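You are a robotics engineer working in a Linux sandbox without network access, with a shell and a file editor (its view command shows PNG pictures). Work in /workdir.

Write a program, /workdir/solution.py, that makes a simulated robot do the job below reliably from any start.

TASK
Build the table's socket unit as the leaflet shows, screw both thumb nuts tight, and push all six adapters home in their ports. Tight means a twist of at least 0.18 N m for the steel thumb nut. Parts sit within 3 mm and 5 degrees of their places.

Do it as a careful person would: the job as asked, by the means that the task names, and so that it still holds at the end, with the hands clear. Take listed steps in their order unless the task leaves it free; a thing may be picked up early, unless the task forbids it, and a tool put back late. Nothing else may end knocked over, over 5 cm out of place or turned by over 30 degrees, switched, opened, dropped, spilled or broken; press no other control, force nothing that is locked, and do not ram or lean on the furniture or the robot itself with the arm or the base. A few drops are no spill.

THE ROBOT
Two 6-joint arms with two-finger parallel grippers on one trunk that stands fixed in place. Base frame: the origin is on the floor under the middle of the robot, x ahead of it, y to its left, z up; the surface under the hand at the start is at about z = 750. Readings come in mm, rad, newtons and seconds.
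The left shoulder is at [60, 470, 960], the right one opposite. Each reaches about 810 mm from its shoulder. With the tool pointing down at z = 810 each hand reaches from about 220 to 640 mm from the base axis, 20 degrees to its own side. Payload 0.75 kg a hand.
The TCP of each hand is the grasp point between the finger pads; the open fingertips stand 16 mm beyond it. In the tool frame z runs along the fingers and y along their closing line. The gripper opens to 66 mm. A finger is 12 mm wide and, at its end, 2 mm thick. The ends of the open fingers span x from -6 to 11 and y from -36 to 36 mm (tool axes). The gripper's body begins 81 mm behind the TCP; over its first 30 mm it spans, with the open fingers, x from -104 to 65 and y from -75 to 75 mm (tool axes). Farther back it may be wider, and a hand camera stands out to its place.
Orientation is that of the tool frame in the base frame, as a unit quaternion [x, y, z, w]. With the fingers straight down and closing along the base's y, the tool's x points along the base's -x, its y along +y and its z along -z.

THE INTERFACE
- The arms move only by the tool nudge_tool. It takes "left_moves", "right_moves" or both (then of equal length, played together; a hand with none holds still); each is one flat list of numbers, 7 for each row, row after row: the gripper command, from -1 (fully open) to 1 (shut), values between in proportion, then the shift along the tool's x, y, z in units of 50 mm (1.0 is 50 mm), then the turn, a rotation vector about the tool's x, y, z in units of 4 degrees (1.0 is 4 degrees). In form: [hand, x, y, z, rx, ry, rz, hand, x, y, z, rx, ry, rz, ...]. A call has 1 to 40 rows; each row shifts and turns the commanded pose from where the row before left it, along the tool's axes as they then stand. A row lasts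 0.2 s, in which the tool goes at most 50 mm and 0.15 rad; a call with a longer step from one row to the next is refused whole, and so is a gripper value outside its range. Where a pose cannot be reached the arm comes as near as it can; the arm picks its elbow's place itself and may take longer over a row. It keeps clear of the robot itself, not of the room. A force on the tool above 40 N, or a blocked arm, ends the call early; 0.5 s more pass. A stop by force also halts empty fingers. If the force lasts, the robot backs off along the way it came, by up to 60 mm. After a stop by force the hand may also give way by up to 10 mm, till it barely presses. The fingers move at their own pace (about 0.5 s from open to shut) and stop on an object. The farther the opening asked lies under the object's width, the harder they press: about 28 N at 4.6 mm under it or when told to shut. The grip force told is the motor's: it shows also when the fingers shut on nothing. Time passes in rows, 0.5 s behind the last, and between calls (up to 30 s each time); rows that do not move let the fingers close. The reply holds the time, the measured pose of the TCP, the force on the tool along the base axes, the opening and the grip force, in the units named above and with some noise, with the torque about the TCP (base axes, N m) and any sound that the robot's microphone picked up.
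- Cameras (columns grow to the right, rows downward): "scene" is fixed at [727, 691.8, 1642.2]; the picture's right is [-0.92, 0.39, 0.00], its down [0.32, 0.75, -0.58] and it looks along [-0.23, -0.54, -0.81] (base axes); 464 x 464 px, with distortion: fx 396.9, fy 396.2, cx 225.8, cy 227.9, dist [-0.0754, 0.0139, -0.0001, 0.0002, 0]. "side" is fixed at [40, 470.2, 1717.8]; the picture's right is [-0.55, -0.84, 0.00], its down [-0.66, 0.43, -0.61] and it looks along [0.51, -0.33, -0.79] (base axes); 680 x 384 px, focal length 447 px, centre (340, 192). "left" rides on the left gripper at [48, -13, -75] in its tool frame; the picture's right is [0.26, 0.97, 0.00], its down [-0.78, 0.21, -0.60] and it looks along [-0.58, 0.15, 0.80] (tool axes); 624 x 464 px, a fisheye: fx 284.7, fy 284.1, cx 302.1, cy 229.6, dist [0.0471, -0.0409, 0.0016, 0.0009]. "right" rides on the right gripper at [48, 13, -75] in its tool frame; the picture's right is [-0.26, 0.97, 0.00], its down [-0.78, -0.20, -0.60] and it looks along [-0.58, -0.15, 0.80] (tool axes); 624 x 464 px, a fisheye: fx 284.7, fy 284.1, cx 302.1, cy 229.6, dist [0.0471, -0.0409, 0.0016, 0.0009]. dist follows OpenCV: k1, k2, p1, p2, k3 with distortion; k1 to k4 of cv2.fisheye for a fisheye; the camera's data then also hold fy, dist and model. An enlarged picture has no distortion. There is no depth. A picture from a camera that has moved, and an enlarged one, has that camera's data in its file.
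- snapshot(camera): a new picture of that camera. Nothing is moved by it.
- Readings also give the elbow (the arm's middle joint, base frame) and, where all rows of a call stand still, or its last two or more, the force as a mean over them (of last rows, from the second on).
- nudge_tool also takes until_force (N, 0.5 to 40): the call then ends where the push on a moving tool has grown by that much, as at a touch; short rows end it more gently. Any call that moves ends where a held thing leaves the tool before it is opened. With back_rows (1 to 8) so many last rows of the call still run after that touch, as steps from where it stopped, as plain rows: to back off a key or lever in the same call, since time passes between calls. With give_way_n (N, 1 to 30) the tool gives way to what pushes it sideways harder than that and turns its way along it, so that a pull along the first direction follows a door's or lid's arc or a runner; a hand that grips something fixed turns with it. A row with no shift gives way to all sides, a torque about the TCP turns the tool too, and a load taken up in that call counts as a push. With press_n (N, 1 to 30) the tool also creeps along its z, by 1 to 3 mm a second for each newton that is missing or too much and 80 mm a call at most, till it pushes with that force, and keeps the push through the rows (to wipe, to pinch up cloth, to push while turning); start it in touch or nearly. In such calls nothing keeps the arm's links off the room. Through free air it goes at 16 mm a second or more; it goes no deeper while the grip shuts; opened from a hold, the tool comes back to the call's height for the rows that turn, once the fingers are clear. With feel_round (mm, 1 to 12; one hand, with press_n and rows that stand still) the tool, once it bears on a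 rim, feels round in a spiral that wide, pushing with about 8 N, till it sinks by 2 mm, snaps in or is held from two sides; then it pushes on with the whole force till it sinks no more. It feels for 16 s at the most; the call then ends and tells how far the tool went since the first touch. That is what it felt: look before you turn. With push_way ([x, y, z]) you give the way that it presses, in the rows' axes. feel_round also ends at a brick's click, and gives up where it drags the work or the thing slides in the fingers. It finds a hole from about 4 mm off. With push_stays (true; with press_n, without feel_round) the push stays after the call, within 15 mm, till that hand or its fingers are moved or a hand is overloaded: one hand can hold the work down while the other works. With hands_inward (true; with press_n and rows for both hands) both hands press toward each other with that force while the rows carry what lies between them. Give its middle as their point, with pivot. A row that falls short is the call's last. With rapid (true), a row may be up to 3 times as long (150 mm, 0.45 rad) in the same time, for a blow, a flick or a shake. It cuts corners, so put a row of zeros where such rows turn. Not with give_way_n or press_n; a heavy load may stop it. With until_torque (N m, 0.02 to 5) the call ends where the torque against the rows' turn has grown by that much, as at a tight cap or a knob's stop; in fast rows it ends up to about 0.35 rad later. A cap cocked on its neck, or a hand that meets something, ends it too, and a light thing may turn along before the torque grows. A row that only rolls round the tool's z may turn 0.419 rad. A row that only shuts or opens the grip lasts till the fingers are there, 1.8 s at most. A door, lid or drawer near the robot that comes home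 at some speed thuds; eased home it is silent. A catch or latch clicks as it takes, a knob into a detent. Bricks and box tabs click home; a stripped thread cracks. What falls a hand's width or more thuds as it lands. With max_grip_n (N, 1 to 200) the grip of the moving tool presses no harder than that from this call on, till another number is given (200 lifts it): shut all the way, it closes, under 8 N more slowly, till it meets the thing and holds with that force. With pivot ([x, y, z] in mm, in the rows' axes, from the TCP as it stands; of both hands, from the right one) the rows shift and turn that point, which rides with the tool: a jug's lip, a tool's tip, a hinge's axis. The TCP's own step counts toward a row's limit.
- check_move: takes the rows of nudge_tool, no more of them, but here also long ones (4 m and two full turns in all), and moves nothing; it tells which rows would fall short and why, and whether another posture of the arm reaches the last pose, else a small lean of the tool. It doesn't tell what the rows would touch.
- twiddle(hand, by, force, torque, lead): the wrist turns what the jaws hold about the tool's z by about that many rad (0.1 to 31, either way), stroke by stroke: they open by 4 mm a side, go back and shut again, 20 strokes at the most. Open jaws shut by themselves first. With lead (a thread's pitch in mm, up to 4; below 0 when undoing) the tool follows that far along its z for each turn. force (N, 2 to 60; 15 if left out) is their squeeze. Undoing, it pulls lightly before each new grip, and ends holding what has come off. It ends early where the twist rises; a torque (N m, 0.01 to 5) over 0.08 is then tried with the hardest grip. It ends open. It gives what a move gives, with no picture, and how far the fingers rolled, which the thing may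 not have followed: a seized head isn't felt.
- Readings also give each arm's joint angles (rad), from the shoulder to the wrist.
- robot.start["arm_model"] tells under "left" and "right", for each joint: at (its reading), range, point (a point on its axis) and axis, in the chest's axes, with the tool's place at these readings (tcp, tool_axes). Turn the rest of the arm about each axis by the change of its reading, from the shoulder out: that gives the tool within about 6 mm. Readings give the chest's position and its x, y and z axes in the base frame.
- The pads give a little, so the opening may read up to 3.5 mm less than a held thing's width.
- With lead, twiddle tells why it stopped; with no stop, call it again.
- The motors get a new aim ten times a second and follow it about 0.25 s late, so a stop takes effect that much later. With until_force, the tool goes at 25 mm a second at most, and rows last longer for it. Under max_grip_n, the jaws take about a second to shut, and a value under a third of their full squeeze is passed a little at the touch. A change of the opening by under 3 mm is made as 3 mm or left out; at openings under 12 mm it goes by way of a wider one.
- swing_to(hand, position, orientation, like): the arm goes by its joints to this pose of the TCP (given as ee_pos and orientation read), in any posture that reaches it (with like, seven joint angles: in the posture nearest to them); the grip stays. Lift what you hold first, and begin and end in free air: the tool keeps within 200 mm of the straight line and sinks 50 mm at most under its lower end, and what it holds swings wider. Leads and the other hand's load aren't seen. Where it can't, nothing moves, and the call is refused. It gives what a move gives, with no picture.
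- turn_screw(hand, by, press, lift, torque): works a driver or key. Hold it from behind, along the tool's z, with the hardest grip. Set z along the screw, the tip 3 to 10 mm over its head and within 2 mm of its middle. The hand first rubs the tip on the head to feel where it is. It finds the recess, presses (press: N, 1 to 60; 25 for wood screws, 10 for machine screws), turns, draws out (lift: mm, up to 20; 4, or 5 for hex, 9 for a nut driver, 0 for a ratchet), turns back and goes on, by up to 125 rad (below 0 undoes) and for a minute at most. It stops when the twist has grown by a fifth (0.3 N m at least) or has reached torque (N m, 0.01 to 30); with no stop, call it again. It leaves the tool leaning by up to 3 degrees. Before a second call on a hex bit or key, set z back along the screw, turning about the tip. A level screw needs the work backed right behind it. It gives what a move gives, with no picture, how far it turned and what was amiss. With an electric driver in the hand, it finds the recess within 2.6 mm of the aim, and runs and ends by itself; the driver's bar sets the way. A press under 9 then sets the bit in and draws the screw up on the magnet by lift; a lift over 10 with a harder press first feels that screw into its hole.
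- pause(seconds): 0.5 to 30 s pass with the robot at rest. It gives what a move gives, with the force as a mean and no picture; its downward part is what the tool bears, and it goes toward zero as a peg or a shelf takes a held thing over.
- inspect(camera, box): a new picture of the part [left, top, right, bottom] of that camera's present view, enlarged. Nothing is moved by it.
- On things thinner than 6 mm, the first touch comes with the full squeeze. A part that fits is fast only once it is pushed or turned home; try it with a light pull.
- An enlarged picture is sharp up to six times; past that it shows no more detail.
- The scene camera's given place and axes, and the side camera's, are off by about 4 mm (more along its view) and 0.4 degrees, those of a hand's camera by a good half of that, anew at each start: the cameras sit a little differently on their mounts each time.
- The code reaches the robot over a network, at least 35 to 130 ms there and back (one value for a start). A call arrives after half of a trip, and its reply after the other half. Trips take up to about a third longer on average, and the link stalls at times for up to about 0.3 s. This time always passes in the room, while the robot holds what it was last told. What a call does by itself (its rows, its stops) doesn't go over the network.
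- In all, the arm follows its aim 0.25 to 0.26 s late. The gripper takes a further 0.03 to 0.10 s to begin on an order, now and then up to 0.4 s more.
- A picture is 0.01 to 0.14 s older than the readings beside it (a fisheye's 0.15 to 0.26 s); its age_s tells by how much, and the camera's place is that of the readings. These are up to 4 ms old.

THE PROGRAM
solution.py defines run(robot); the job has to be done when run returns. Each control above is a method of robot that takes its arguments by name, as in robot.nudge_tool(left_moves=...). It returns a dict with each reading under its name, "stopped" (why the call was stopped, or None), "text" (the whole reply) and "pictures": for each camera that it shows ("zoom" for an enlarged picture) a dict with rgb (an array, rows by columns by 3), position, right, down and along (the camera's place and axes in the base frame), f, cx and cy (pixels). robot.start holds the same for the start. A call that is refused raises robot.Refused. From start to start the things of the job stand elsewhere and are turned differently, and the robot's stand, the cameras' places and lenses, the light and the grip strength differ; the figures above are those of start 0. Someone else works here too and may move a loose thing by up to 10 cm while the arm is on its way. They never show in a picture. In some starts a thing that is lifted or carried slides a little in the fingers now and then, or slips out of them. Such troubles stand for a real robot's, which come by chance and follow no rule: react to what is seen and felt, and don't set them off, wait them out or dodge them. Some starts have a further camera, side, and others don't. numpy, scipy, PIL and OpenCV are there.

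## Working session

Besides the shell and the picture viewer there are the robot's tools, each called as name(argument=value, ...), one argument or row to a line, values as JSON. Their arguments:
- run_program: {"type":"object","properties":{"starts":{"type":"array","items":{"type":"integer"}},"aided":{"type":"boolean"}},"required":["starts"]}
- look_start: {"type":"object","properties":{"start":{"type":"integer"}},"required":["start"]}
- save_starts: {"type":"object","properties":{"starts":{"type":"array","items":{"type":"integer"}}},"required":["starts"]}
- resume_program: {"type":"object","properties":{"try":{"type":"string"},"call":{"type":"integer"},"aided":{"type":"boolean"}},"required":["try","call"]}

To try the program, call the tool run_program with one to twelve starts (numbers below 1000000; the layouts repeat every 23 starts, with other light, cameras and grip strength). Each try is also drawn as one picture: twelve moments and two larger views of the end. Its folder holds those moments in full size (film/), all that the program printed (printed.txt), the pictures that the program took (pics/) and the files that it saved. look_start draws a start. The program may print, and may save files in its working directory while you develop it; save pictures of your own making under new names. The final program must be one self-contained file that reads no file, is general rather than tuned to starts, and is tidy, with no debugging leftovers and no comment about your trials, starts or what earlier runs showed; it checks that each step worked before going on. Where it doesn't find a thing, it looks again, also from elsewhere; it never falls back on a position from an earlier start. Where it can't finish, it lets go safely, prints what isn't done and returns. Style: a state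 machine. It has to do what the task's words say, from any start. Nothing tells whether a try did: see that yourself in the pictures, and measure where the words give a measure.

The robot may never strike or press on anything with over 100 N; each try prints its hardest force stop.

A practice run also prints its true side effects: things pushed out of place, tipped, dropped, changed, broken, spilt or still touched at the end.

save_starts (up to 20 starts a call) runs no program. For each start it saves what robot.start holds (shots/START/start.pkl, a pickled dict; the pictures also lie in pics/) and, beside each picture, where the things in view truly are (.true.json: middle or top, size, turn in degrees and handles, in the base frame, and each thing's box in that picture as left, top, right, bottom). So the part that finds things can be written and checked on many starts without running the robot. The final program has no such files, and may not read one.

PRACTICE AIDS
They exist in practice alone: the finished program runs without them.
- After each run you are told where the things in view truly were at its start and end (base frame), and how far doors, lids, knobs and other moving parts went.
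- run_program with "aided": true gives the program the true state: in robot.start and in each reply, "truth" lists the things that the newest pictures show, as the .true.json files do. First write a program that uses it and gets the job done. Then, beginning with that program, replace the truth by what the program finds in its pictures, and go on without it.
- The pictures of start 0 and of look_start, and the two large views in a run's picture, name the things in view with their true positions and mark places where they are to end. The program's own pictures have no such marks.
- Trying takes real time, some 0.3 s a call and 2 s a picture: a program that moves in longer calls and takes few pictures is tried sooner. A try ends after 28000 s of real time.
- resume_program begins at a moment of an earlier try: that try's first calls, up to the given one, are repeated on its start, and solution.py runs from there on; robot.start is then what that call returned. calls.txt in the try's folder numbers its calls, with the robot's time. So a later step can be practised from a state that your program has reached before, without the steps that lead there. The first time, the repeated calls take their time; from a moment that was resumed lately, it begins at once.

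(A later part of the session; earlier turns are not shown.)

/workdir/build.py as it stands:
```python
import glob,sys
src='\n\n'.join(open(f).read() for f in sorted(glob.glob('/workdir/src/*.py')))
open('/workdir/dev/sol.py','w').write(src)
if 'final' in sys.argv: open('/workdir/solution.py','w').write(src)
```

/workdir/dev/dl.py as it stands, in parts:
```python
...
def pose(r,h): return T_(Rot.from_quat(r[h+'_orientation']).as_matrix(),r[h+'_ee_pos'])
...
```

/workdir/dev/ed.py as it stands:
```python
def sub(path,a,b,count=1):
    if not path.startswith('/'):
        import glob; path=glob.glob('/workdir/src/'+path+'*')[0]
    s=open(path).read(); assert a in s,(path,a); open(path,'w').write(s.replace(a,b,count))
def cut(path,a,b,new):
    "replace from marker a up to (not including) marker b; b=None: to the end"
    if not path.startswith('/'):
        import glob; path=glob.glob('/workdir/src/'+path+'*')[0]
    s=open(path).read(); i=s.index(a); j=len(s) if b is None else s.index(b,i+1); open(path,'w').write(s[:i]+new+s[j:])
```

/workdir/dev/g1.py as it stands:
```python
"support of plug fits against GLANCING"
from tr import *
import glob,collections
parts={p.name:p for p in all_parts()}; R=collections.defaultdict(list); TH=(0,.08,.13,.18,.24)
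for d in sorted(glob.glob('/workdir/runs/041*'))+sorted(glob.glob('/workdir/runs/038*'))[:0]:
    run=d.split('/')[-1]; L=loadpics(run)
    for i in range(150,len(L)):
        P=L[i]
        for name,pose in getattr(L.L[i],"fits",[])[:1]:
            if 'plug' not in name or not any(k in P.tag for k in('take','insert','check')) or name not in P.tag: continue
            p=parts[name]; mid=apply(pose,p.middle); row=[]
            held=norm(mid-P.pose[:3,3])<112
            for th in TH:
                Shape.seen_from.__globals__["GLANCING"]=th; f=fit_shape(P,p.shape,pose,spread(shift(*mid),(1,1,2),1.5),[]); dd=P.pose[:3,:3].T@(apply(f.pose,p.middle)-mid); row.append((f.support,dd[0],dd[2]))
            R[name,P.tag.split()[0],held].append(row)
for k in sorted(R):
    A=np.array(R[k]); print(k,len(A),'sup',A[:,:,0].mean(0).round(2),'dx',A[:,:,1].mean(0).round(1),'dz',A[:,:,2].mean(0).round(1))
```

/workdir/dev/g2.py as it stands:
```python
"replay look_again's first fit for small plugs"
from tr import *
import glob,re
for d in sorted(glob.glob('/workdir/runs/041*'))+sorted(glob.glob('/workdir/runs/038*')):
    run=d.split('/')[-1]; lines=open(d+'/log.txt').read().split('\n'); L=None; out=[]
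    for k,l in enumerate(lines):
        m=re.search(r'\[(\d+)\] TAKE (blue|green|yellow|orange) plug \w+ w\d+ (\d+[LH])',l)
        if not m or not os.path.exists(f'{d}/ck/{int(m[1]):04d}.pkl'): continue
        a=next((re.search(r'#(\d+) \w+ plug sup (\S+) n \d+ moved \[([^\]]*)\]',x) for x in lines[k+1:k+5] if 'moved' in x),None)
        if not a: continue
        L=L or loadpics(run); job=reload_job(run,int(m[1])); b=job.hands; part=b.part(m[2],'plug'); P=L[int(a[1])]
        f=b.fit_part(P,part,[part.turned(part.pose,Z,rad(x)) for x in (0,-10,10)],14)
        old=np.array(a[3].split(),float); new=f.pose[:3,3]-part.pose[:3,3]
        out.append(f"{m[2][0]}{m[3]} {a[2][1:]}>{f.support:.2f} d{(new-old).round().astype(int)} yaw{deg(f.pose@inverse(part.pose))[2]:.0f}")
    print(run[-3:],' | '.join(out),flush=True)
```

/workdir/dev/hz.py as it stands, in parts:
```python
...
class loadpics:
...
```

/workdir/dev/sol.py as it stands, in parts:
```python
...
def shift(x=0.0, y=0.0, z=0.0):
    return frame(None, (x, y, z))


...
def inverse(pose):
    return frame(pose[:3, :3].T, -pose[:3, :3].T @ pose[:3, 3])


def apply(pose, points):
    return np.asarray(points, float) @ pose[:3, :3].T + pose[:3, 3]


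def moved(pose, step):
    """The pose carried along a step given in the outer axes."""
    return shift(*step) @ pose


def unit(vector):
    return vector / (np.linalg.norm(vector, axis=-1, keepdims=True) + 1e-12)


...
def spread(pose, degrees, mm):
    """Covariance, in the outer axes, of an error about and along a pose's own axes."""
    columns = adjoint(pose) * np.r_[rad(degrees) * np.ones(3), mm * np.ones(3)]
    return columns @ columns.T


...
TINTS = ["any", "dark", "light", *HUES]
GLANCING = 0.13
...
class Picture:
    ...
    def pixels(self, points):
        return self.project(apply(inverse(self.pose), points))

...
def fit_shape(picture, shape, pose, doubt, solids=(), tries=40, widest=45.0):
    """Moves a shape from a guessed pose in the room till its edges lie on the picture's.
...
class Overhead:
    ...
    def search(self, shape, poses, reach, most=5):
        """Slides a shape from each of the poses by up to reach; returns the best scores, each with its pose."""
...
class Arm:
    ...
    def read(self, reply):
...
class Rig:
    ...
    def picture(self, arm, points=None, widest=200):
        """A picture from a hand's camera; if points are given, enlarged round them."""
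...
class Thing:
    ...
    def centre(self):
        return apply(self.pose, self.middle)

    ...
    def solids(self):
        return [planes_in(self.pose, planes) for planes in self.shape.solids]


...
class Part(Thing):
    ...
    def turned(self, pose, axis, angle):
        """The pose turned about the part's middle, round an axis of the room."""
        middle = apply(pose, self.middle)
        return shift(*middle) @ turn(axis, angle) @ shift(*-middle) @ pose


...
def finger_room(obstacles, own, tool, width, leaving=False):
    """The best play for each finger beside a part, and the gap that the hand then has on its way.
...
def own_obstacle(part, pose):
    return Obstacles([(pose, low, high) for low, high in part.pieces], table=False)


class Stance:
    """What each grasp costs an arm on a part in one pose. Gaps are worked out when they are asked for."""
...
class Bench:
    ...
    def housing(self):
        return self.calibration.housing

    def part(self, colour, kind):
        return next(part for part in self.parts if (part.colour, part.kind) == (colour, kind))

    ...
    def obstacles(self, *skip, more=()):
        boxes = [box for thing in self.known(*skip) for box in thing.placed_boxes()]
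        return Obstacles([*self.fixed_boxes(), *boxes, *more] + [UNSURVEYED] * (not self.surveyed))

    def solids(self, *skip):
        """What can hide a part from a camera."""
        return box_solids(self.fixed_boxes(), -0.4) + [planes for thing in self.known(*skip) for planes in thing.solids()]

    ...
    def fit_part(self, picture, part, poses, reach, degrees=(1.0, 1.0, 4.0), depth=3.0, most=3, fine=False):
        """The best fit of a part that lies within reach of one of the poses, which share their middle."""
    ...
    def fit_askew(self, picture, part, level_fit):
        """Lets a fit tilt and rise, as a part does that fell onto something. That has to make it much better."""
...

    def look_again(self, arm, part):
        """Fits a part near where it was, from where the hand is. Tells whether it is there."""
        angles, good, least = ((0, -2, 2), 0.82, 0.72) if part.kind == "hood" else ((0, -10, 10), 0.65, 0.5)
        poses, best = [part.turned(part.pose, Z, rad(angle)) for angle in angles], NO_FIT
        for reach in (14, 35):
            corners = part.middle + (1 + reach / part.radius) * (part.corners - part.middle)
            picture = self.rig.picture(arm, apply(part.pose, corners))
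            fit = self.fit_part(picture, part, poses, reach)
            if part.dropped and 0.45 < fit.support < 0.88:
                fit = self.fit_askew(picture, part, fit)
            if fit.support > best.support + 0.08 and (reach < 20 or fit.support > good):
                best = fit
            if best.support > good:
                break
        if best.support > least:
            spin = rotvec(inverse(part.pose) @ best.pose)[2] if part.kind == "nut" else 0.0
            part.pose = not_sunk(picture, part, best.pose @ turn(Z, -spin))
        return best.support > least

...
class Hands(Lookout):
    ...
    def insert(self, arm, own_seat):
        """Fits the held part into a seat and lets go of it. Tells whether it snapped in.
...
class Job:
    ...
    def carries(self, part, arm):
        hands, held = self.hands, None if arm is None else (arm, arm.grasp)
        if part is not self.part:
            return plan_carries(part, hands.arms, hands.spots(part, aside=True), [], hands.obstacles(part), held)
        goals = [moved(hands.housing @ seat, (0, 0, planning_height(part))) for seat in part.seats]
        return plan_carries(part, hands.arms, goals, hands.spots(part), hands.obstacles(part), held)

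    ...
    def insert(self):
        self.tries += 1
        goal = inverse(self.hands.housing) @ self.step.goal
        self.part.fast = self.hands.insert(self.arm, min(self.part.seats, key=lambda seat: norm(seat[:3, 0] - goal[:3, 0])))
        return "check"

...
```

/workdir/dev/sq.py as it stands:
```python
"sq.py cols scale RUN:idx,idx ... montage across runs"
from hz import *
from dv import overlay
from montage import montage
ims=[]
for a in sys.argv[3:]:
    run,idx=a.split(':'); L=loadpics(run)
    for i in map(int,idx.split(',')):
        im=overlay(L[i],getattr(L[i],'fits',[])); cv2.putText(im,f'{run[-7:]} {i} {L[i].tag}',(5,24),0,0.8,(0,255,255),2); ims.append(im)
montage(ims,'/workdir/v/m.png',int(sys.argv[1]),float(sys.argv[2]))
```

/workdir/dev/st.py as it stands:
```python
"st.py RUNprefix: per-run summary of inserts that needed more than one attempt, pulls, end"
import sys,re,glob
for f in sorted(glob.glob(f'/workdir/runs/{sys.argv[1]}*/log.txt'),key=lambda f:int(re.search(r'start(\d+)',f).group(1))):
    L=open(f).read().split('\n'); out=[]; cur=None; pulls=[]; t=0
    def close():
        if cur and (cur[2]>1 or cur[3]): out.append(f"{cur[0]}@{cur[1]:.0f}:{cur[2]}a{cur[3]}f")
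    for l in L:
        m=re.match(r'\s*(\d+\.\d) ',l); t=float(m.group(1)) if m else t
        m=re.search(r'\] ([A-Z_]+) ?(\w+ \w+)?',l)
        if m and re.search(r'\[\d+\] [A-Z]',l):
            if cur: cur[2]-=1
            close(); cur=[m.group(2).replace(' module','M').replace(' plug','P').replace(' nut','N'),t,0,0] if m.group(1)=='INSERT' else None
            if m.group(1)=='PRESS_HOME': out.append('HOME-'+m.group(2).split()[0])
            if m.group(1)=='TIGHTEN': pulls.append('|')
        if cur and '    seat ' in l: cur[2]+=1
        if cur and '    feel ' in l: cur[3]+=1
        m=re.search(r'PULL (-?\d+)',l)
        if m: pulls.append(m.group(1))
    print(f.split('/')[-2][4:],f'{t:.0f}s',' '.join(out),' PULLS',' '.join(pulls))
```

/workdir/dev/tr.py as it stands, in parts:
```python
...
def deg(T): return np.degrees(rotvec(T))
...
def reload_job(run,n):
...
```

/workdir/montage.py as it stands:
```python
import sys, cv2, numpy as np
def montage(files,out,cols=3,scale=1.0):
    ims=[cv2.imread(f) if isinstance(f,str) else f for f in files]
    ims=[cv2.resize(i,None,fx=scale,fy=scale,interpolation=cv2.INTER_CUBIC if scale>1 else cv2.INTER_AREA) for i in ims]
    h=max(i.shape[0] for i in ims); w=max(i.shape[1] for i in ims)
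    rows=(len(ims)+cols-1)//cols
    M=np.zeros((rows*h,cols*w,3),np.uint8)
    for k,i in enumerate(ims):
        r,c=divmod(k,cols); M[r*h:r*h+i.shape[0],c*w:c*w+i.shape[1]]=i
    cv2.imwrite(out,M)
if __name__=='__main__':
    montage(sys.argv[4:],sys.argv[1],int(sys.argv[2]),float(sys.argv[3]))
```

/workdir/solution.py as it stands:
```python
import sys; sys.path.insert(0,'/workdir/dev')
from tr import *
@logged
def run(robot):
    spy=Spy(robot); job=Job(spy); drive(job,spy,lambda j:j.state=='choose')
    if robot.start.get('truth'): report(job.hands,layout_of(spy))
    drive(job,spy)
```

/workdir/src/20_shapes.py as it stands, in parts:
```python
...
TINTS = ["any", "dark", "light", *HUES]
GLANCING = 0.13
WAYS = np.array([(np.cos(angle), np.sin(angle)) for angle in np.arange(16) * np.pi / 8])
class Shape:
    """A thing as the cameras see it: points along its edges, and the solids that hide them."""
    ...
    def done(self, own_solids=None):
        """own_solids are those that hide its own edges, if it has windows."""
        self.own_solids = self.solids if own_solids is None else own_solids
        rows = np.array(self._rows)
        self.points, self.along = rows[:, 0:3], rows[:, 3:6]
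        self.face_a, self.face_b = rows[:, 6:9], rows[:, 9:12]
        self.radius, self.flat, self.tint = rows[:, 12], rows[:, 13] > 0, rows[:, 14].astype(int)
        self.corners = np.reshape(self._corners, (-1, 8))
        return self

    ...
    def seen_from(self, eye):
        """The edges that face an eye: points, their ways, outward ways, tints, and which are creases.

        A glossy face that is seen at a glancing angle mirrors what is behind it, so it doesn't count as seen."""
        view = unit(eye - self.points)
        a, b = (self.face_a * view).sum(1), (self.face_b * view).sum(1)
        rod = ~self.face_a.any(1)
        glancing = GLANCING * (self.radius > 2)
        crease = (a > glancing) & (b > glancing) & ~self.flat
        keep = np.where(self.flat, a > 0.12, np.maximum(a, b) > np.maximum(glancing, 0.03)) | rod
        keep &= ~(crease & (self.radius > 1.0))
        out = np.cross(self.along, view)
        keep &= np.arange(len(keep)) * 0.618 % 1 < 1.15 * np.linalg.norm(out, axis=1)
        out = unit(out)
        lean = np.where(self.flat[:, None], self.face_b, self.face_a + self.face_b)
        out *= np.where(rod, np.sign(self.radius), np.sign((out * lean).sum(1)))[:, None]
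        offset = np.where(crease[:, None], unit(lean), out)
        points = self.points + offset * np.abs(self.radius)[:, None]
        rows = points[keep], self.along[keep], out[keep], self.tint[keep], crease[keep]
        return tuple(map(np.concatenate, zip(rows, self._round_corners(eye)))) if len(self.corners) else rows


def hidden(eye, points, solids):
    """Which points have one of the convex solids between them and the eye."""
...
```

```bash
cd /workdir/dev && cat > g3.py <<'E'
from tr import *
import glob,re
TR={'blue':(500,-255),'green':(555,-345),'yellow':(605,-345),'orange':(555,-255)}; A=[]
for n in (130,131,132,133,134,136,137,138):
    d=f'/workdir/runs/041_start{n}'; run=d.split('/')[-1]; lines=open(d+'/log.txt').read().split('\n'); L=loadpics(run); out={}
    for k,l in enumerate(lines):
        m=re.search(r'\[(\d+)\] TAKE (blue|green|yellow|orange) plug \w+ w\d+ (\d+[LH])',l)
        if not m: continue
        a=next((re.search(r'#(\d+) \w+ plug sup (\S+) n \d+ moved \[([^\]]*)\]',x) for x in lines[k+1:k+5] if 'moved' in x),None)
        job=reload_job(run,int(m[1])); b=job.hands; part=b.part(m[2],'plug'); P=L[int(a[1])]; row=[]
        for th in (0,.13):
            Shape.seen_from.__globals__["GLANCING"]=th
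            f=b.fit_part(P,part,[part.turned(part.pose,Z,rad(x)) for x in (0,-10,10)],14); row.append(f.pose[:3,3]-(*TR[m[2]],0))
        out[m[2]]=row
    A.append([out[c] for c in TR])
A=np.array(A); A-=A[:,2:,:1].mean(1,keepdims=True)
for i,c in enumerate(TR): print(c,'old',A[:,i,0].mean(0).round(1),'new',A[:,i,1].mean(0).round(1),'sd',A[:,i,0].std(0).round(1),A[:,i,1].std(0).round(1))
E
python3 g3.py; cd ..; python3 dev/st.py 041 | cut -c1-220 | head -40
```

```text
blue old [1.1 0.1 0.1] new [ 1.3  0.7 -0.5] sd [1.9 0.9 0.5] [1.9 0.9 0.4]
green old [1.  0.  0.6] new [ 1.2  0.7 -0.5] sd [1.2 0.4 0.1] [1.3 0.5 0.5]
yellow old [ 0.1 -0.2  0.3] new [ 0.1 -0.3  0.5] sd [0.6 0.3 0.2] [0.6 0.4 0.2]
orange old [-0.1  0.2 -0.3] new [-0.1  0.2 -0.4] sd [0.6 0.3 0.2] [0.6 0.3 0.2]
start130 1802s blackM@163:1a1f redM@243:2a0f greenM@387:1a1f yellowM@454:2a1f grey hood@605:1a2f rightN@789:1a1f leftN@1206:2a1f  PULLS | 26 30 | 28 25
start131 1589s greenM@373:1a1f yellowM@414:3a1f orangeM@512:1a1f grey hood@594:1a1f rightN@649:1a1f redP@1383:1a1f  PULLS | 22 25 | 27 29
start132 1572s blackM@188:1a1f redM@284:1a1f greenM@392:2a0f orangeM@532:1a1f leftN@985:2a0f blueP@1398:2a0f greenP@1446:1a1f yellowP@1489:1a1f  PULLS | 25 28 | 33 30
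start133 1648s blackM@206:1a1f redM@302:1a1f yellowM@485:1a1f rightN@737:1a1f blueP@1469:1a1f orangeP@1590:2a0f  PULLS | 35 33 | 30 29
start134 1609s whiteM@189:1a1f greenM@343:1a1f yellowM@411:1a1f orangeM@498:2a1f rightN@636:1a1f  PULLS | 26 28 | 22 24
start135 2173s blueM@362:1a1f greenM@402:1a1f yellowM@499:1a1f orangeM@587:1a1f rightN@714:1a1f leftN@1013:2a1f greenP@2039:2a0f orangeP@2122:1a1f  PULLS | 27 27 | 23 | 18 21 17 19 21
start136 1660s whiteM@248:1a1f redM@291:1a1f blueM@348:3a0f yellowM@494:1a1f orangeM@564:1a1f leftN@1023:1a1f greenP@1532:1a1f orangeP@1610:1a1f  PULLS | 29 27 | 30 26
start137 1624s blackM@192:2a1f whiteM@245:1a1f blueM@325:1a1f greenM@402:2a1f orangeM@557:1a1f redP@1397:2a0f yellowP@1532:1a1f  PULLS | 34 32 | 28 31
start138 1538s greenM@327:1a1f yellowM@412:3a0f rightN@590:1a1f greenP@1408:2a0f yellowP@1458:1a1f  PULLS | 26 29 | 28 37
start139 578s whiteM@222:1a1f blueM@362:1a1f  PULLS 
start140 2068s redM@258:1a1f grey hood@536:1a1f blueP@1444:1a1f greenP@1490:2a1f  PULLS | 25 31 | 34 25
start141 1563s redM@279:1a1f yellowM@416:1a1f rightN@635:1a1f  PULLS | 25 26 | 24 25
```

```bash
cd /workdir/dev && python3 - <<'E'
from ed import *
sub('20','''        points = self.points + offset * np.abs(self.radius)[:, None]
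''','''        mirrored = (np.minimum(a, b) > 0) & (np.minimum(a, b) <= glancing)
        points = self.points + offset * (np.abs(self.radius) - SHEEN * mirrored)[:, None]
''')
sub('20','GLANCING = 0.13','GLANCING, SHEEN = 0.13, 0.15')
E
cd .. && python3 build.py && cd dev && sed -i 's/for th in (0,.13):/for th,sh in ((0,0),(.13,.1),(.13,.2),(.13,.3)):/; s/\["GLANCING"\]=th/.update(GLANCING=th,SHEEN=sh)/; s/row.append(f.pose\[:3,3\]-(\*TR\[m\[2\]\],0))/row.append(np.r_[f.pose[:3,3]-(*TR[m[2]],0),f.support])/; s/A-=A\[:,2:,:1\].mean(1,keepdims=True)/A[...,:3]-=A[:,2:,:1,:3].mean(1,keepdims=True)/' g3.py && sed -i '$d' g3.py && echo "for i,c in enumerate(TR): print(c,*A[:,i].mean(0).round(2))" >> g3.py && python3 g3.py
```

```text
blue [1.12 0.11 0.07 0.87] [ 1.22  0.4  -0.21  0.89] [1.17 0.12 0.05 0.9 ] [ 1.09 -0.26  0.33  0.9 ]
green [1.01 0.   0.55 0.81] [1.08 0.31 0.1  0.92] [1.04 0.11 0.39 0.93] [ 0.99 -0.07  0.65  0.93]
yellow [ 0.13 -0.17  0.31  0.92] [ 0.09 -0.39  0.66  0.89] [ 0.05 -0.38  0.66  0.87] [ 0.07 -0.41  0.71  0.86]
orange [-0.13  0.17 -0.31  0.9 ] [-0.15  0.1  -0.2   0.87] [-0.15 -0.01 -0.01  0.86] [-0.16 -0.12  0.18  0.84]
```

```bash
cd /workdir/dev && python3 - <<'E'
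from ed import *
sub('20','''        glancing = GLANCING * (self.radius > 2)
''','''        glancing = GLANCING * self.glossy
''')
sub('20','''        self.corners = np.reshape(self._corners, (-1, 8))
''','''        self.glossy = (self.radius > 2) & np.isin(self.tint, (TINTS.index("green"), TINTS.index("blue")))
        self.corners = np.reshape(self._corners, (-1, 8))
''')
sub('20','GLANCING, SHEEN = 0.13, 0.15','GLANCING, SHEEN = 0.13, 0.2')
sub('20','A glossy face that is seen at a glancing angle mirrors what is behind it, so it doesn\'t count as seen.','A dark glossy face mirrors what is behind it when the view glances along it: then it doesn\'t count as seen.')
E
cd .. && python3 build.py && cd dev && sed -i "s/TH=(0,.08,.13,.18,.24)/TH=(0,.13)/; s/if 'plug' not in name/if name not in('blue plug','green plug')/" g1.py && python3 g1.py; python3 g2.py | cut -c1-80 | tail -14
```

```text
('blue plug', 'check', False) 21 sup [0.74 0.78] dx [-0. -0.] dz [0.  0.1]
('blue plug', 'insert', True) 45 sup [0.66 0.75] dx [-0.2 -0. ] dz [0.1 0. ]
('blue plug', 'take', False) 11 sup [0.86 0.9 ] dx [0. 0.] dz [-0.2 -0.3]
('blue plug', 'take', True) 12 sup [0.73 0.83] dx [-0.1 -0. ] dz [-0.  -0.1]
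('green plug', 'check', False) 24 sup [0.62 0.65] dx [-0.  0.] dz [-0.   0.2]
('green plug', 'insert', True) 47 sup [0.59 0.68] dx [-0.2 -0.1] dz [ 0.1 -0.2]
('green plug', 'take', False) 11 sup [0.81 0.9 ] dx [-0. -0.] dz [-0.1  0.1]
('green plug', 'take', True) 11 sup [0.68 0.78] dx [-0. -0.] dz [-0.1 -0.1]
140 b55L .81>0.89 d[-1 -5  1] yaw-0 | g45L .78>0.92 d[ -1 -16   4] yaw-2
141 b30L .87>0.89 d[0 0 0] yaw1 | g20L .86>0.94 d[0 0 0] yaw-1 | y15L .96>0.93 d
117 b55L .87>0.91 d[0 0 0] yaw0 | g45L .66>0.91 d[0 0 0] yaw1 | y35L .95>0.92 d[
118 b25L .88>0.88 d[0 0 0] yaw-0 | g20L .79>0.91 d[0 0 0] yaw-1 | y15L .97>0.93 
119 b15L .87>0.92 d[0 0 0] yaw-1 | g15L .80>0.93 d[0 0 0] yaw-1 | y15L .94>0.93 
120 b30L .85>0.91 d[0 0 0] yaw-1 | g20L .79>0.93 d[0 0 0] yaw-1 | y15L .95>0.93 
121 b25L .88>0.93 d[0 0 0] yaw-1 | g20L .77>0.93 d[0 0 0] yaw1 | y15L .95>0.94 d
123 b25L .95>0.93 d[0 0 0] yaw-1 | g20L .96>0.93 d[0 0 0] yaw-1 | y15L .96>0.94 
124 b15L .87>0.90 d[0 0 0] yaw-0 | g14L .86>0.94 d[0 0 0] yaw-1 | y10L .96>0.94 
125 
126 b30L .79>0.90 d[0 0 0] yaw-0 | g20L .84>0.92 d[0 0 0] yaw-1 | y15L .96>0.91 
127 b55L .73>0.80 d[ 1 -1  0] yaw-8
128 b30L .86>0.89 d[0 0 0] yaw0 | g25L .77>0.92 d[0 0 0] yaw-1 | y15L .93>0.90 d
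129 b50L .95>0.95 d[0 0 0] yaw-1 | b35H .12>0.10 d[ 2 -1  0] yaw-1 | b0H .91>0.8
```

```bash
cd /workdir && cat src/55_things.py | sed -n 1,228p
```

```text
# ---------------------------------------------------------------- the parts, and ways to hold them

PAD = 10.0
QUARTER_TURN, HALF_TURN = turn(Z, np.pi / 2), turn(Z, np.pi)
UPRIGHT, ON_FRONT, ON_BACK = np.eye(4), turn(X, np.pi / 2), turn(X, -np.pi / 2)
ON_LEFT, ON_RIGHT, UPSIDE_DOWN = turn(Y, np.pi / 2), turn(Y, -np.pi / 2), turn(X, np.pi)
USUAL, LEANING, FALLEN, WEDGED = range(4)
Grasp = namedtuple("Grasp", "pose width cost")
Grasp.__doc__ = "The tool's pose in a part's axes, the width between the fingers, and how poor a hold it is."


def pinch(point, yaw, tilt):
    """The tool with its pads on a point of a part."""
    return shift(*point) @ hand_pointing(rad(yaw), rad(tilt)) @ shift(z=-PAD)


def endwise_grasps(height, faces, beyond, step):
    """By the top and the foot, for a part that lies on one of these faces. beyond is the pads' height over its middle."""
    return [Grasp(shift(z=height / 2) @ inverse(face) @ pinch((0, 0, beyond), yaw, tilt), height, 3 + (tilt / 45) ** 2)
            for face, yaw, tilt in itertools.product(faces, (0, 180), range(-50, 51, step))]


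def module_grasps(colour):
    """By the body; or, where room or reach is short, by the near end of the head."""
    grasps = endwise_grasps(MODULE_TOP, (ON_FRONT, ON_BACK), 8.0, 10)
    grasps += endwise_grasps(MODULE_TOP, (ON_LEFT, ON_RIGHT), MODULE_WIDTH[colour] / 2 - 12, 10)
    for yaw, tilt in itertools.product((0, 90, 180, 270), range(-180, 180, 5)):
        lengthwise, cost = yaw % 180 == 0, (min(abs(tilt), 65) / 45) ** 2
        width, length = (MODULE_DEPTH, MODULE_WIDTH[colour])[::1 if lengthwise else -1]
        grasps.append(Grasp(pinch((0, 0, 25.5), yaw, tilt), width, cost))
        if 30 <= abs(tilt) <= 65:
            near = -np.sign(tilt) * (length / 2 - 11.5) * apply(turn(Z, rad(yaw)), X)
            head = HEAD_DEPTH if lengthwise else width - 4
            grasps.append(Grasp(pinch(near + (0, 0, 33 + 6 * np.cos(rad(tilt)) + 4 * np.sin(rad(abs(tilt)))), yaw, tilt), head, cost + 2))
    return grasps


def plug_grasps(colour):
    """Those from which the hand's camera sees the plug end on cost more. Shallow ones suit a plug that lies."""
    width, depth, height, _ = PLUGS[colour]
    grasps = []
    for yaw, tilt, part in itertools.product((0, 90, 180, 270), range(-130, 131, 5), (0.5, 0.72)):
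        thin, pose = yaw % 180 == 0, pinch((0, 0, part * height), yaw, tilt)
        end_on = np.exp(-((tilt + 30) / 25) ** 2)
        cost = (min(abs(tilt), 65) / 55) ** 2 + 0.3 * (part > 0.6) + 0.2 * (not thin) + 1.2 * end_on
        across, beyond = (depth, width / 2 - 11) if thin else (width, depth / 2 - 10)
        if abs(tilt) <= 65 or beyond > 0:
            grasps.append(Grasp(pose, across, cost))
        if part == 0.5 and abs(tilt) >= 30 and beyond < 0:
            way = unit(pose[:3, 2] * (1, 1, 0))
            grasps.append(Grasp(moved(pose, beyond * way), across, cost + 1))
    return grasps + endwise_grasps(height, (ON_FRONT, ON_BACK) * (colour in CHARGERS), 7.5, 5)


def nut_grasps():
    tilts = [0] + [side * tilt for tilt in (15, 30, 40, 48, 55, 90, 125, 135, 145) for side in (-1, 1)]
    return [Grasp(pinch((0, 0, 11 if abs(tilt) <= 90 else 6.3), yaw, tilt), 2 * NUT_RADIUS, (min(abs(tilt), 60) / 40) ** 2)
            for yaw, tilt in itertools.product(range(0, 360, 15), tilts)]


def hood_grasps():
    """Across both sides, or by one rim with a finger in a window."""
    rim, grasps = HOOD_Y - HOOD_RIM / 2, []
    for yaw, tilt in itertools.product((0, 180), range(-55, 56, 5)):
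        grasps.append(Grasp(pinch((0, 0, 12), yaw, tilt), 2 * HOOD_Y, (tilt / 45) ** 2))
        for x, y in itertools.product((BAYS[colour] for colour in ("white", "red", "blue", "green", "yellow")), (-rim, rim)):
            grasps.append(Grasp(pinch((x, y, 15), yaw, tilt), HOOD_RIM, 2.5 + (tilt / 45) ** 2 + (x / 60) ** 2))
    return grasps


class Thing:
    """Something on the table, made of boxes. Its pose is None till it is found."""

    def __init__(self, shape, more_boxes=()):
        self.shape = shape
        self.boxes = shape.boxes + [np.array(box, float) for box in more_boxes]
        self.corners = np.concatenate([box_corners(low, high) for low, high in self.boxes])
        self.middle = (shape.boxes[0][0] + shape.boxes[-1][1]) / 2
        self.radius = np.linalg.norm(self.corners - self.middle, axis=1).max()
        self.pose = None

    @property
    def centre(self):
        return apply(self.pose, self.middle)

    def placed_boxes(self):
        return [(self.pose, low, high) for low, high in self.boxes]

    def solids(self):
        return [planes_in(self.pose, planes) for planes in self.shape.solids]


class Tray(Thing):
    """A tray with slots, given by the colours of the parts that belong in them."""

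    def __init__(self, kind, blocks, pins, slots):
        shape = Shape(4.0)
        for low, high in blocks:
            shape.block(low, high, foot=False)
        super().__init__(shape.done(), [((x - 2.5, y - 2.5, 0), (x + 2.5, y + 2.5, 20)) for x, y in pins])
        self.kind, self.slots = kind, slots

    def place_under(self, parts):
        """Takes the pose that puts most of the parts in their slots, if two or more are.

        A plug that was taken to stand crosswise in its slot is set right."""
        parts = [part for part in parts if part.kind == self.kind and part.colour in self.slots and part.pose[2, 2] > 0.9]
        slots = np.array([(*self.slots[part.colour], 0) for part in parts], float)
        places = np.array([(*part.pose[:2, 3], TABLE_Z) for part in parts])
        best = 1.0
        for i, j in itertools.combinations(range(len(parts)), 2):
            yaw = heading(places[j] - places[i]) - heading(slots[j] - slots[i])
            pose = shift(*(places[i] + places[j]) / 2) @ turn(Z, yaw) @ shift(*-(slots[i] + slots[j]) / 2)
            lined_up = np.array([abs(part.pose[:3, 0] @ pose[:3, 0]) > np.cos(rad(7)) for part in parts])
            score = (lined_up * np.maximum(0, 1 - (np.linalg.norm(apply(pose, slots) - places, axis=1) / 8) ** 2)).sum()
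            if score > best:
                best, self.pose = score, pose
        for part, slot in zip(parts, slots):
            if self.pose is not None and self.kind == "plug" and norm((part.pose[:3, 3] - apply(self.pose, slot))[:2]) < 6:
                if abs(part.pose[:3, 0] @ self.pose[:3, 0]) < 0.3:
                    part.pose = part.pose @ QUARTER_TURN


PLUG_TRAY_TOP = 24.5


def all_trays():
    return [Tray("module", [((-45, -37, 0), (135, 213, 10))], [],
                 {"white": (0, 0), "green": (95, 0), "yellow": (-5, 90), "red": (90, 90), "blue": (-15, 180),
                  "orange": (40, 180), "black": (95, 180)}),
            Tray("plug", [((-45, -112, 0), (135, -35, 8)), ((-45, -35, 0), (135, 135, PLUG_TRAY_TOP))], [(0, -80), (85, -80)],
                 {"blue": (0, 0), "orange": (0, 55), "green": (90, 55), "yellow": (90, 105)})]


class Part(Thing):
    """A thing to be built in. Its seats are given in the housing's axes; so is its pose once it sits in one."""

    def __init__(self, kind, colour, shape, grasps, seats):
        tips = []
        if kind == "plug":
            width, depth, _, tip = PLUGS[colour]
            tips = [((-0.35 * width, -0.2 * depth, -tip), (0.35 * width, 0.2 * depth, 0))]
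        super().__init__(shape, tips)
        self.kind, self.colour, self.grasps, self.seats = kind, colour, grasps, seats
        self.name = f"{colour} {kind}"
        self.tone = "steel" if kind == "nut" else colour
        self.seated_shape = hood_shape(windows={}) if kind == "hood" else shape
        self.port_shape = module_shape(colour, body=False) if kind == "module" else None
        self.pieces = hood_pieces() if kind == "hood" else [] if kind == "nut" else shape.boxes
        self.balls = np.concatenate([box_balls(np.eye(4), low, high, 7.0 if kind == "hood" else 4.0)
                                     for low, high in self.boxes])
        self.in_housing = self.last_seen = None
        self.sure = self.fast = self.done = self.dropped = False
        self.failed_grasps = []

    def lose(self, point):
        self.pose, self.in_housing, self.last_seen = None, None, point
        self.done = self.dropped = False

    def leans(self):
        """Whether it rests on none of its faces."""
        return self.kind != "nut" and np.abs(self.pose[2, :3]).max() < np.cos(rad(7))

    def resting(self, face, x, y, yaw, level=TABLE_Z):
        """The part's pose as it lies on one of its faces with its middle over a point."""
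        pose = turn(Z, yaw) @ face @ shift(*-self.middle)
        return moved(pose, (x, y, level - apply(pose, self.corners)[:, 2].min()))

    def ways_of_lying(self, rank):
        """Poses over the room's origin: the usual ones, those that lean, those after a fall, or the wedged ones."""
        def turns(faces, span, level=TABLE_Z):
            return [self.resting(face, 0, 0, rad(yaw), level) for face in faces
                    for yaw in np.arange(0, span, min(12, 550 / self.radius))]

        def tilted(axis, angles):
            return turns([turn(axis, rad(angle)) for angle in angles], 360)

        if rank == WEDGED and self.kind != "hood":
            return [pose for axis in (X, Y)[:1 if self.kind == "nut" else 2] for pose in tilted(axis, (22, 45, 68, 112, 140))]
        if self.kind == "hood":
            return turns([UPRIGHT], 360) if rank == USUAL else tilted(X, (-30, 30) * (rank == FALLEN))
        if self.kind == "nut":
            return {USUAL: turns([UPRIGHT], 1) + turns([ON_FRONT], 360), FALLEN: turns([UPSIDE_DOWN], 1)}.get(rank, [])
        flat, others = turns([ON_FRONT], 360), turns([ON_LEFT], 360) + turns([UPSIDE_DOWN], 180)
        if self.kind == "module":
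            return {USUAL: turns([UPRIGHT], 180), FALLEN: flat + others}.get(rank, [])
        standing = turns([UPRIGHT], 180, TABLE_Z + PLUG_TRAY_TOP - PLUGS[self.colour].tip)
        if self.colour not in CHARGERS:
            return {USUAL: standing, FALLEN: flat + others}.get(rank, [])
        leans = [X * angle for angle in (-28, -12, 12, 28)] + [Y * angle for angle in (-60, -36, -14, 14, 36, 60)]
        if rank == LEANING:
            return turns([frame(rot(rad(lean))) @ ON_FRONT for lean in leans], 360)
        return flat + standing if rank == USUAL else others

    def faces_to_lie_on(self, hold):
        """The faces on which the part can be laid down between two carries; hold is its pose in a hand, if it is in one."""
        up = self.pose[2, :3]
        if self.kind == "plug":
            return [ON_LEFT, ON_RIGHT] if abs(up[0] if hold is None else hold[1, 1]) > 0.7 else [ON_FRONT, ON_BACK]
        if self.kind == "hood" or up[2] > 0.6:
            return [UPRIGHT]
        if self.kind == "nut":
            return [UPRIGHT, ON_FRONT]
        if up[2] < -0.8:
            return [UPRIGHT, ON_LEFT, ON_RIGHT]
        return [UPRIGHT, max((ON_FRONT, ON_BACK, ON_LEFT, ON_RIGHT), key=lambda face: face[2, :3] @ up)]

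    def turned(self, pose, axis, angle):
        """The pose turned about the part's middle, round an axis of the room."""
        middle = apply(pose, self.middle)
        return shift(*middle) @ turn(axis, angle) @ shift(*-middle) @ pose


def all_parts():
    """The parts in the leaflet's order."""
    def either_way(x, z):
        return [shift(x, 0, z), shift(x, 0, z) @ HALF_TURN]

    def any_way(x, z):
        return [shift(x, 0, z) @ turn(Z, rad(yaw)) for yaw in range(0, 360, 30)]

    return ([Part("module", colour, module_shape(colour), module_grasps(colour), either_way(x, BAY_FLOOR))
             for colour, x in BAYS.items()]
            + [Part("hood", "grey", hood_shape(), hood_grasps(), [shift(z=ROOF_TOP - HOOD_TOP)])]
            + [Part("nut", place, nut_shape(), nut_grasps(), any_way(x, ROOF_TOP))
               for place, x in (("right", STUD_X), ("left", -STUD_X))]
            + [Part("plug", colour, plug_shape(colour), plug_grasps(colour), either_way(BAYS[colour], BAY_FLOOR + MODULE_TOP))
               for colour in PLUGS])
```

```bash
cd /workdir/dev && grep -n "TAKE blue plug" ../runs/038_start127/log.txt | head -2; cat > /tmp/t.py <<'E'
import sys,re; sys.path.insert(0,'/workdir/dev')
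from tr import *
ims=[]
run='038_start127'; ck=int(re.search(r'\[(\d+)\] TAKE blue plug',open(f'/workdir/runs/{run}/log.txt').read())[1])
L=loadpics(run); job=reload_job(run,ck); b=job.hands; part=b.part('blue','plug'); P=L[182]
mid=part.centre; ray=unit(mid-P.pose[:3,3])
for d,yaw in ((-3,0),(0,0),(3,0),(6,0),(4,-10)):
        g=part.turned(moved(part.pose,d*ray),Z,rad(yaw))
        f=fit_shape(P,part.shape,g,spread(shift(*mid),(1,1,4),1.5),b.solids(part)); print(d,round(f.support,2),f.count,(f.pose[:3,3]-part.pose[:3,3]).round(1),deg(f.pose@inverse(part.pose)).round(1))
        eye=apply(inverse(f.pose),P.pose[:3,3]); pts=part.shape.seen_from(eye)[0]; pts=pts[~hidden(eye,pts,part.shape.own_solids)]
        px=P.pixels(apply(f.pose,pts)); c=px.mean(0).round().astype(int); s=2
        im=np.clip(P.rgb*P.table_colour*1.4,0,255).astype(np.uint8)[c[1]-175:c[1]+175,c[0]-65:c[0]+65]; im=cv2.resize(im,None,fx=s,fy=s,interpolation=cv2.INTER_CUBIC)
        for p in px: cv2.circle(im,tuple(((p-c+(65,175)+.5)*s).astype(int).tolist()),1,(255,0,255),-1)
        ims.append(im)
cv2.imwrite('/workdir/v/m.png',np.hstack(ims)[...,::-1])
E
python3 /tmp/t.py
```

```text
648:1387.0 [816] TAKE blue plug right w9 55L>55L to [513.  83.]
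-3 0.81 70 [-0.5 -1.7  1.2] [-0.1 -0.4 -2.8]
0 0.79 70 [-0.2 -0.2  0.9] [ 0.1 -0.6 -2.7]
3 0.8 70 [0.1 2.2 0.4] [ 0.3 -1.1 -3.3]
6 0.78 68 [ 0.3  3.5 -0.9] [-0.3 -1.1 -3. ]
4 0.81 70 [0.9 2.8 0.3] [ 0.4 -1.2 -8.3]
```

View /workdir/v/m.png

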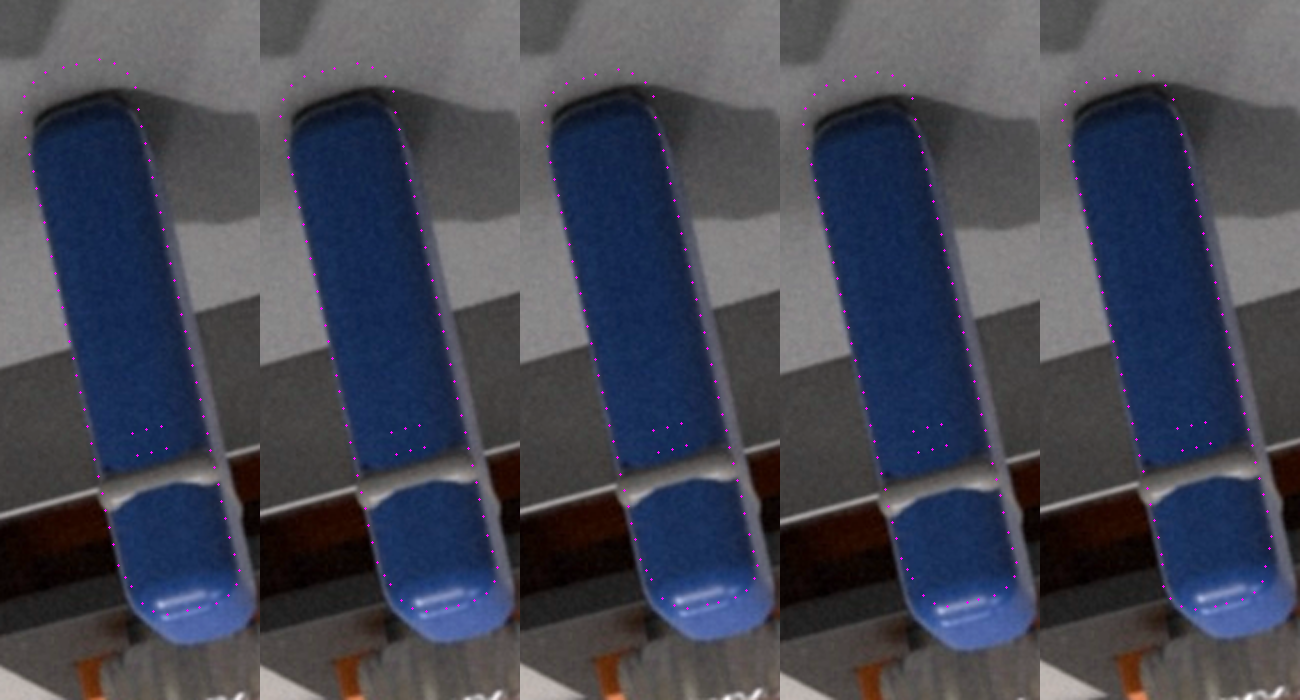

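```bash
cd /workdir/dev && python3 - <<'E'
from ed import *
sub('70','''    def look_again(self, arm, part):
''','''    def fit_heights(self, picture, part, level_fit):
        """Tries a plug a little higher or lower, at the distance where it was: a low view hardly tells the two apart."""
        ray, step = unit(part.centre - picture.pose[:3, 3]), apply(level_fit.pose, part.middle) - part.centre
        guess = moved(part.pose, step - (step @ ray) * ray)
        doubt, solids = spread(guess @ shift(*part.middle), (1.0, 1.0, 3.0), 1.5), self.solids(part)
        fits = [fit_shape(picture, part.shape, moved(guess, rise * Z), doubt, solids) for rise in (0, -2.5, 2.5, -5, 5)]
        best = max(fits, key=lambda fit: fit.support)
        return best if best.support > level_fit.support + 0.02 else level_fit

    def look_again(self, arm, part):
''')
sub('70','''            if part.dropped and 0.45 < fit.support < 0.88:
                fit = self.fit_askew(picture, part, fit)
            if fit.support > best''','''            if part.kind == "plug" and 0.45 < fit.support < 0.88:
                fit = self.fit_heights(picture, part, fit)
            if part.dropped and 0.45 < fit.support < 0.88:
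                fit = self.fit_askew(picture, part, fit)
            if fit.support > best''')
E
cd .. && python3 build.py && cd dev && sed -i 's/^        old=np.array/        f=b.fit_heights(P,part,f) if .45<f.support<.88 else f\n        old=np.array/; s/(blue|green|yellow|orange) plug/(blue|green|yellow|orange|white|red) plug/; s/^        out.append/        if norm(new-old)>1.5: out.append/' g2.py && python3 g2.py | cut -c1-200
```

```text
130 
131 
132 
133 
134 
135 
136 
137 
138 
139 
140 b55L .81>0.89 d[-1 -5  1] yaw-0 | g45L .78>0.92 d[ -1 -16   4] yaw-2
141 
117 
118 
119 
120 
121 
123 w25L .15>0.19 d[ 13 -30   0] yaw12
124 
125 
126 
127 b55L .73>0.89 d[-1 -3  3] yaw1
128 
129 b35H .12>0.10 d[ 2 -1  0] yaw-1 | b0H .91>0.88 d[0 1 3] yaw-0 | g40H .92>0.88 d[0 1 2] yaw-0
```

```bash
cd /workdir/dev && python3 sq.py 2 0.8 041_start140:220,221; python3 lg.py 041_start140 1564 1640 +identify; cat > /tmp/t.py <<'E'
import sys,re; sys.path.insert(0,'/workdir/dev')
from tr import *
run='041_start140'; L=loadpics(run); job=reload_job(run,909); b=job.hands; part=b.part('green','plug')
P=L[221]; poses=[p for n,p in L.L[221].fits]; part.pose=poses[3]; print(part.pose.round(2),part.centre, 'housing',b.housing[:3,3])
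ob=b.obstacles(part); own=own_obstacle(part,part.pose)
for arm in b.arms:
    s=Stance(arm,part.grasps,part.pose,ob,own); idx=np.nonzero(np.isfinite(s.costs))[0]; print(arm.name,len(idx))
    g=[(finger_room(ob,own,s.tools[i],part.grasps[i].width)[1],part.grasps[i].width,np.degrees(np.arccos(-s.tools[i][2,2])).round()) for i in idx]; print(sorted(g)[::-1][:6])
E
python3 /tmp/t.py
```

```text
== 041_start140
1574.6 identify green [509.0 100.1] -> ['green plug' array([499. 76. 808]) 90 '']
1583 identify green [529.5 56.6] -> ['green plug' array([498. 77. 811]) 89 '']
1605.8 identify green [517.9 91.7] -> ['green plug' array([498. 76. 811]) 89 '']
1614.4 identify green [529.4 55.6] -> ['green plug' array([498. 77. 811]) 89 '']
1633.5 identify green [505.8 81.3] -> ['green plug' array([498. 77. 809]) 89 '']
1637.8 identify green [501.4 45.0] -> []
[[ -0.1   -0.     1.   471.35]
 [  1.    -0.     0.1   51.24]
 [  0.     1.     0.   755.89]
 [  0.     0.     0.     1.  ]] [496.22  53.7  755.91] housing [512.11  98.94 749.96]
left 16
[(np.float64(-14.311267121127756), 21, np.float64(40.0)), (np.float64(-14.402161338627113), 21, np.float64(30.0)), (np.float64(-14.450315446433287), 21, np.float64(35.0)), (np.float64(-14.522506460330963), 21, np.float64(25.0)), (np.float64(-14.532818037388413), 21, np.float64(40.0)), (np.float64(-14.605152864612794), 21, np.float64(25.0))]
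right 0
[]
```

View /workdir/v/m.png

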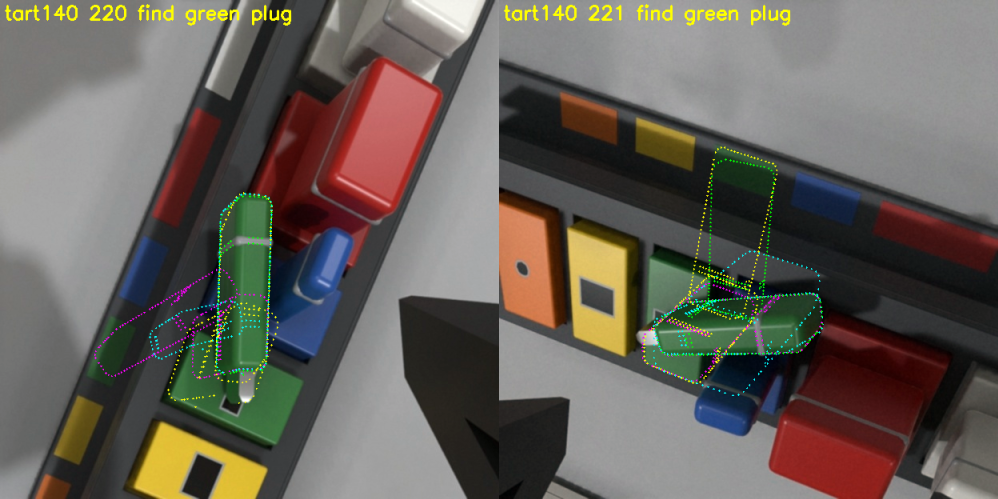

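```bash
cd /workdir/dev && sed -i 's/part.pose=poses\[3\]/part.pose=min(poses,key=lambda p:norm(apply(p,part.middle)-(498,77,811)))/' /tmp/t.py && cat >> /tmp/t.py <<'E'
job.part=part; st=job.carries(part,None); print(st and [(s.arm.name,s.grasp.width) for s in st])
print([ (p.name,p.centre.round()) for p in b.parts if p.kind=='plug'])
E
python3 /tmp/t.py | sed 's/np.float64//g'
```

```text
[[ -0.    -0.93  -0.37 507.13]
 [  0.01  -0.37   0.93  53.36]
 [ -1.    -0.     0.01 810.46]
 [  0.     0.     0.     1.  ]] [497.78  76.55 810.8 ] housing [512.11  98.94 749.96]
left 60
[((-4.359545404759163), 11, (59.0)), ((-4.417878032728444), 11, (59.0)), ((-4.785657030628611), 11, (4.0)), ((-4.808568486684115), 11, (9.0)), ((-4.80872957080285), 11, (9.0)), ((-4.811018834344962), 11, (4.0))]
right 0
[]
None
[('white plug', array([512., 170., 821.])), ('red plug', array([512., 121., 821.])), ('blue plug', array([512.,  81., 820.])), ('green plug', array([498.,  77., 811.])), ('yellow plug', array([ 590., -254.,  793.])), ('orange plug', array([ 537., -165.,  791.]))]
```

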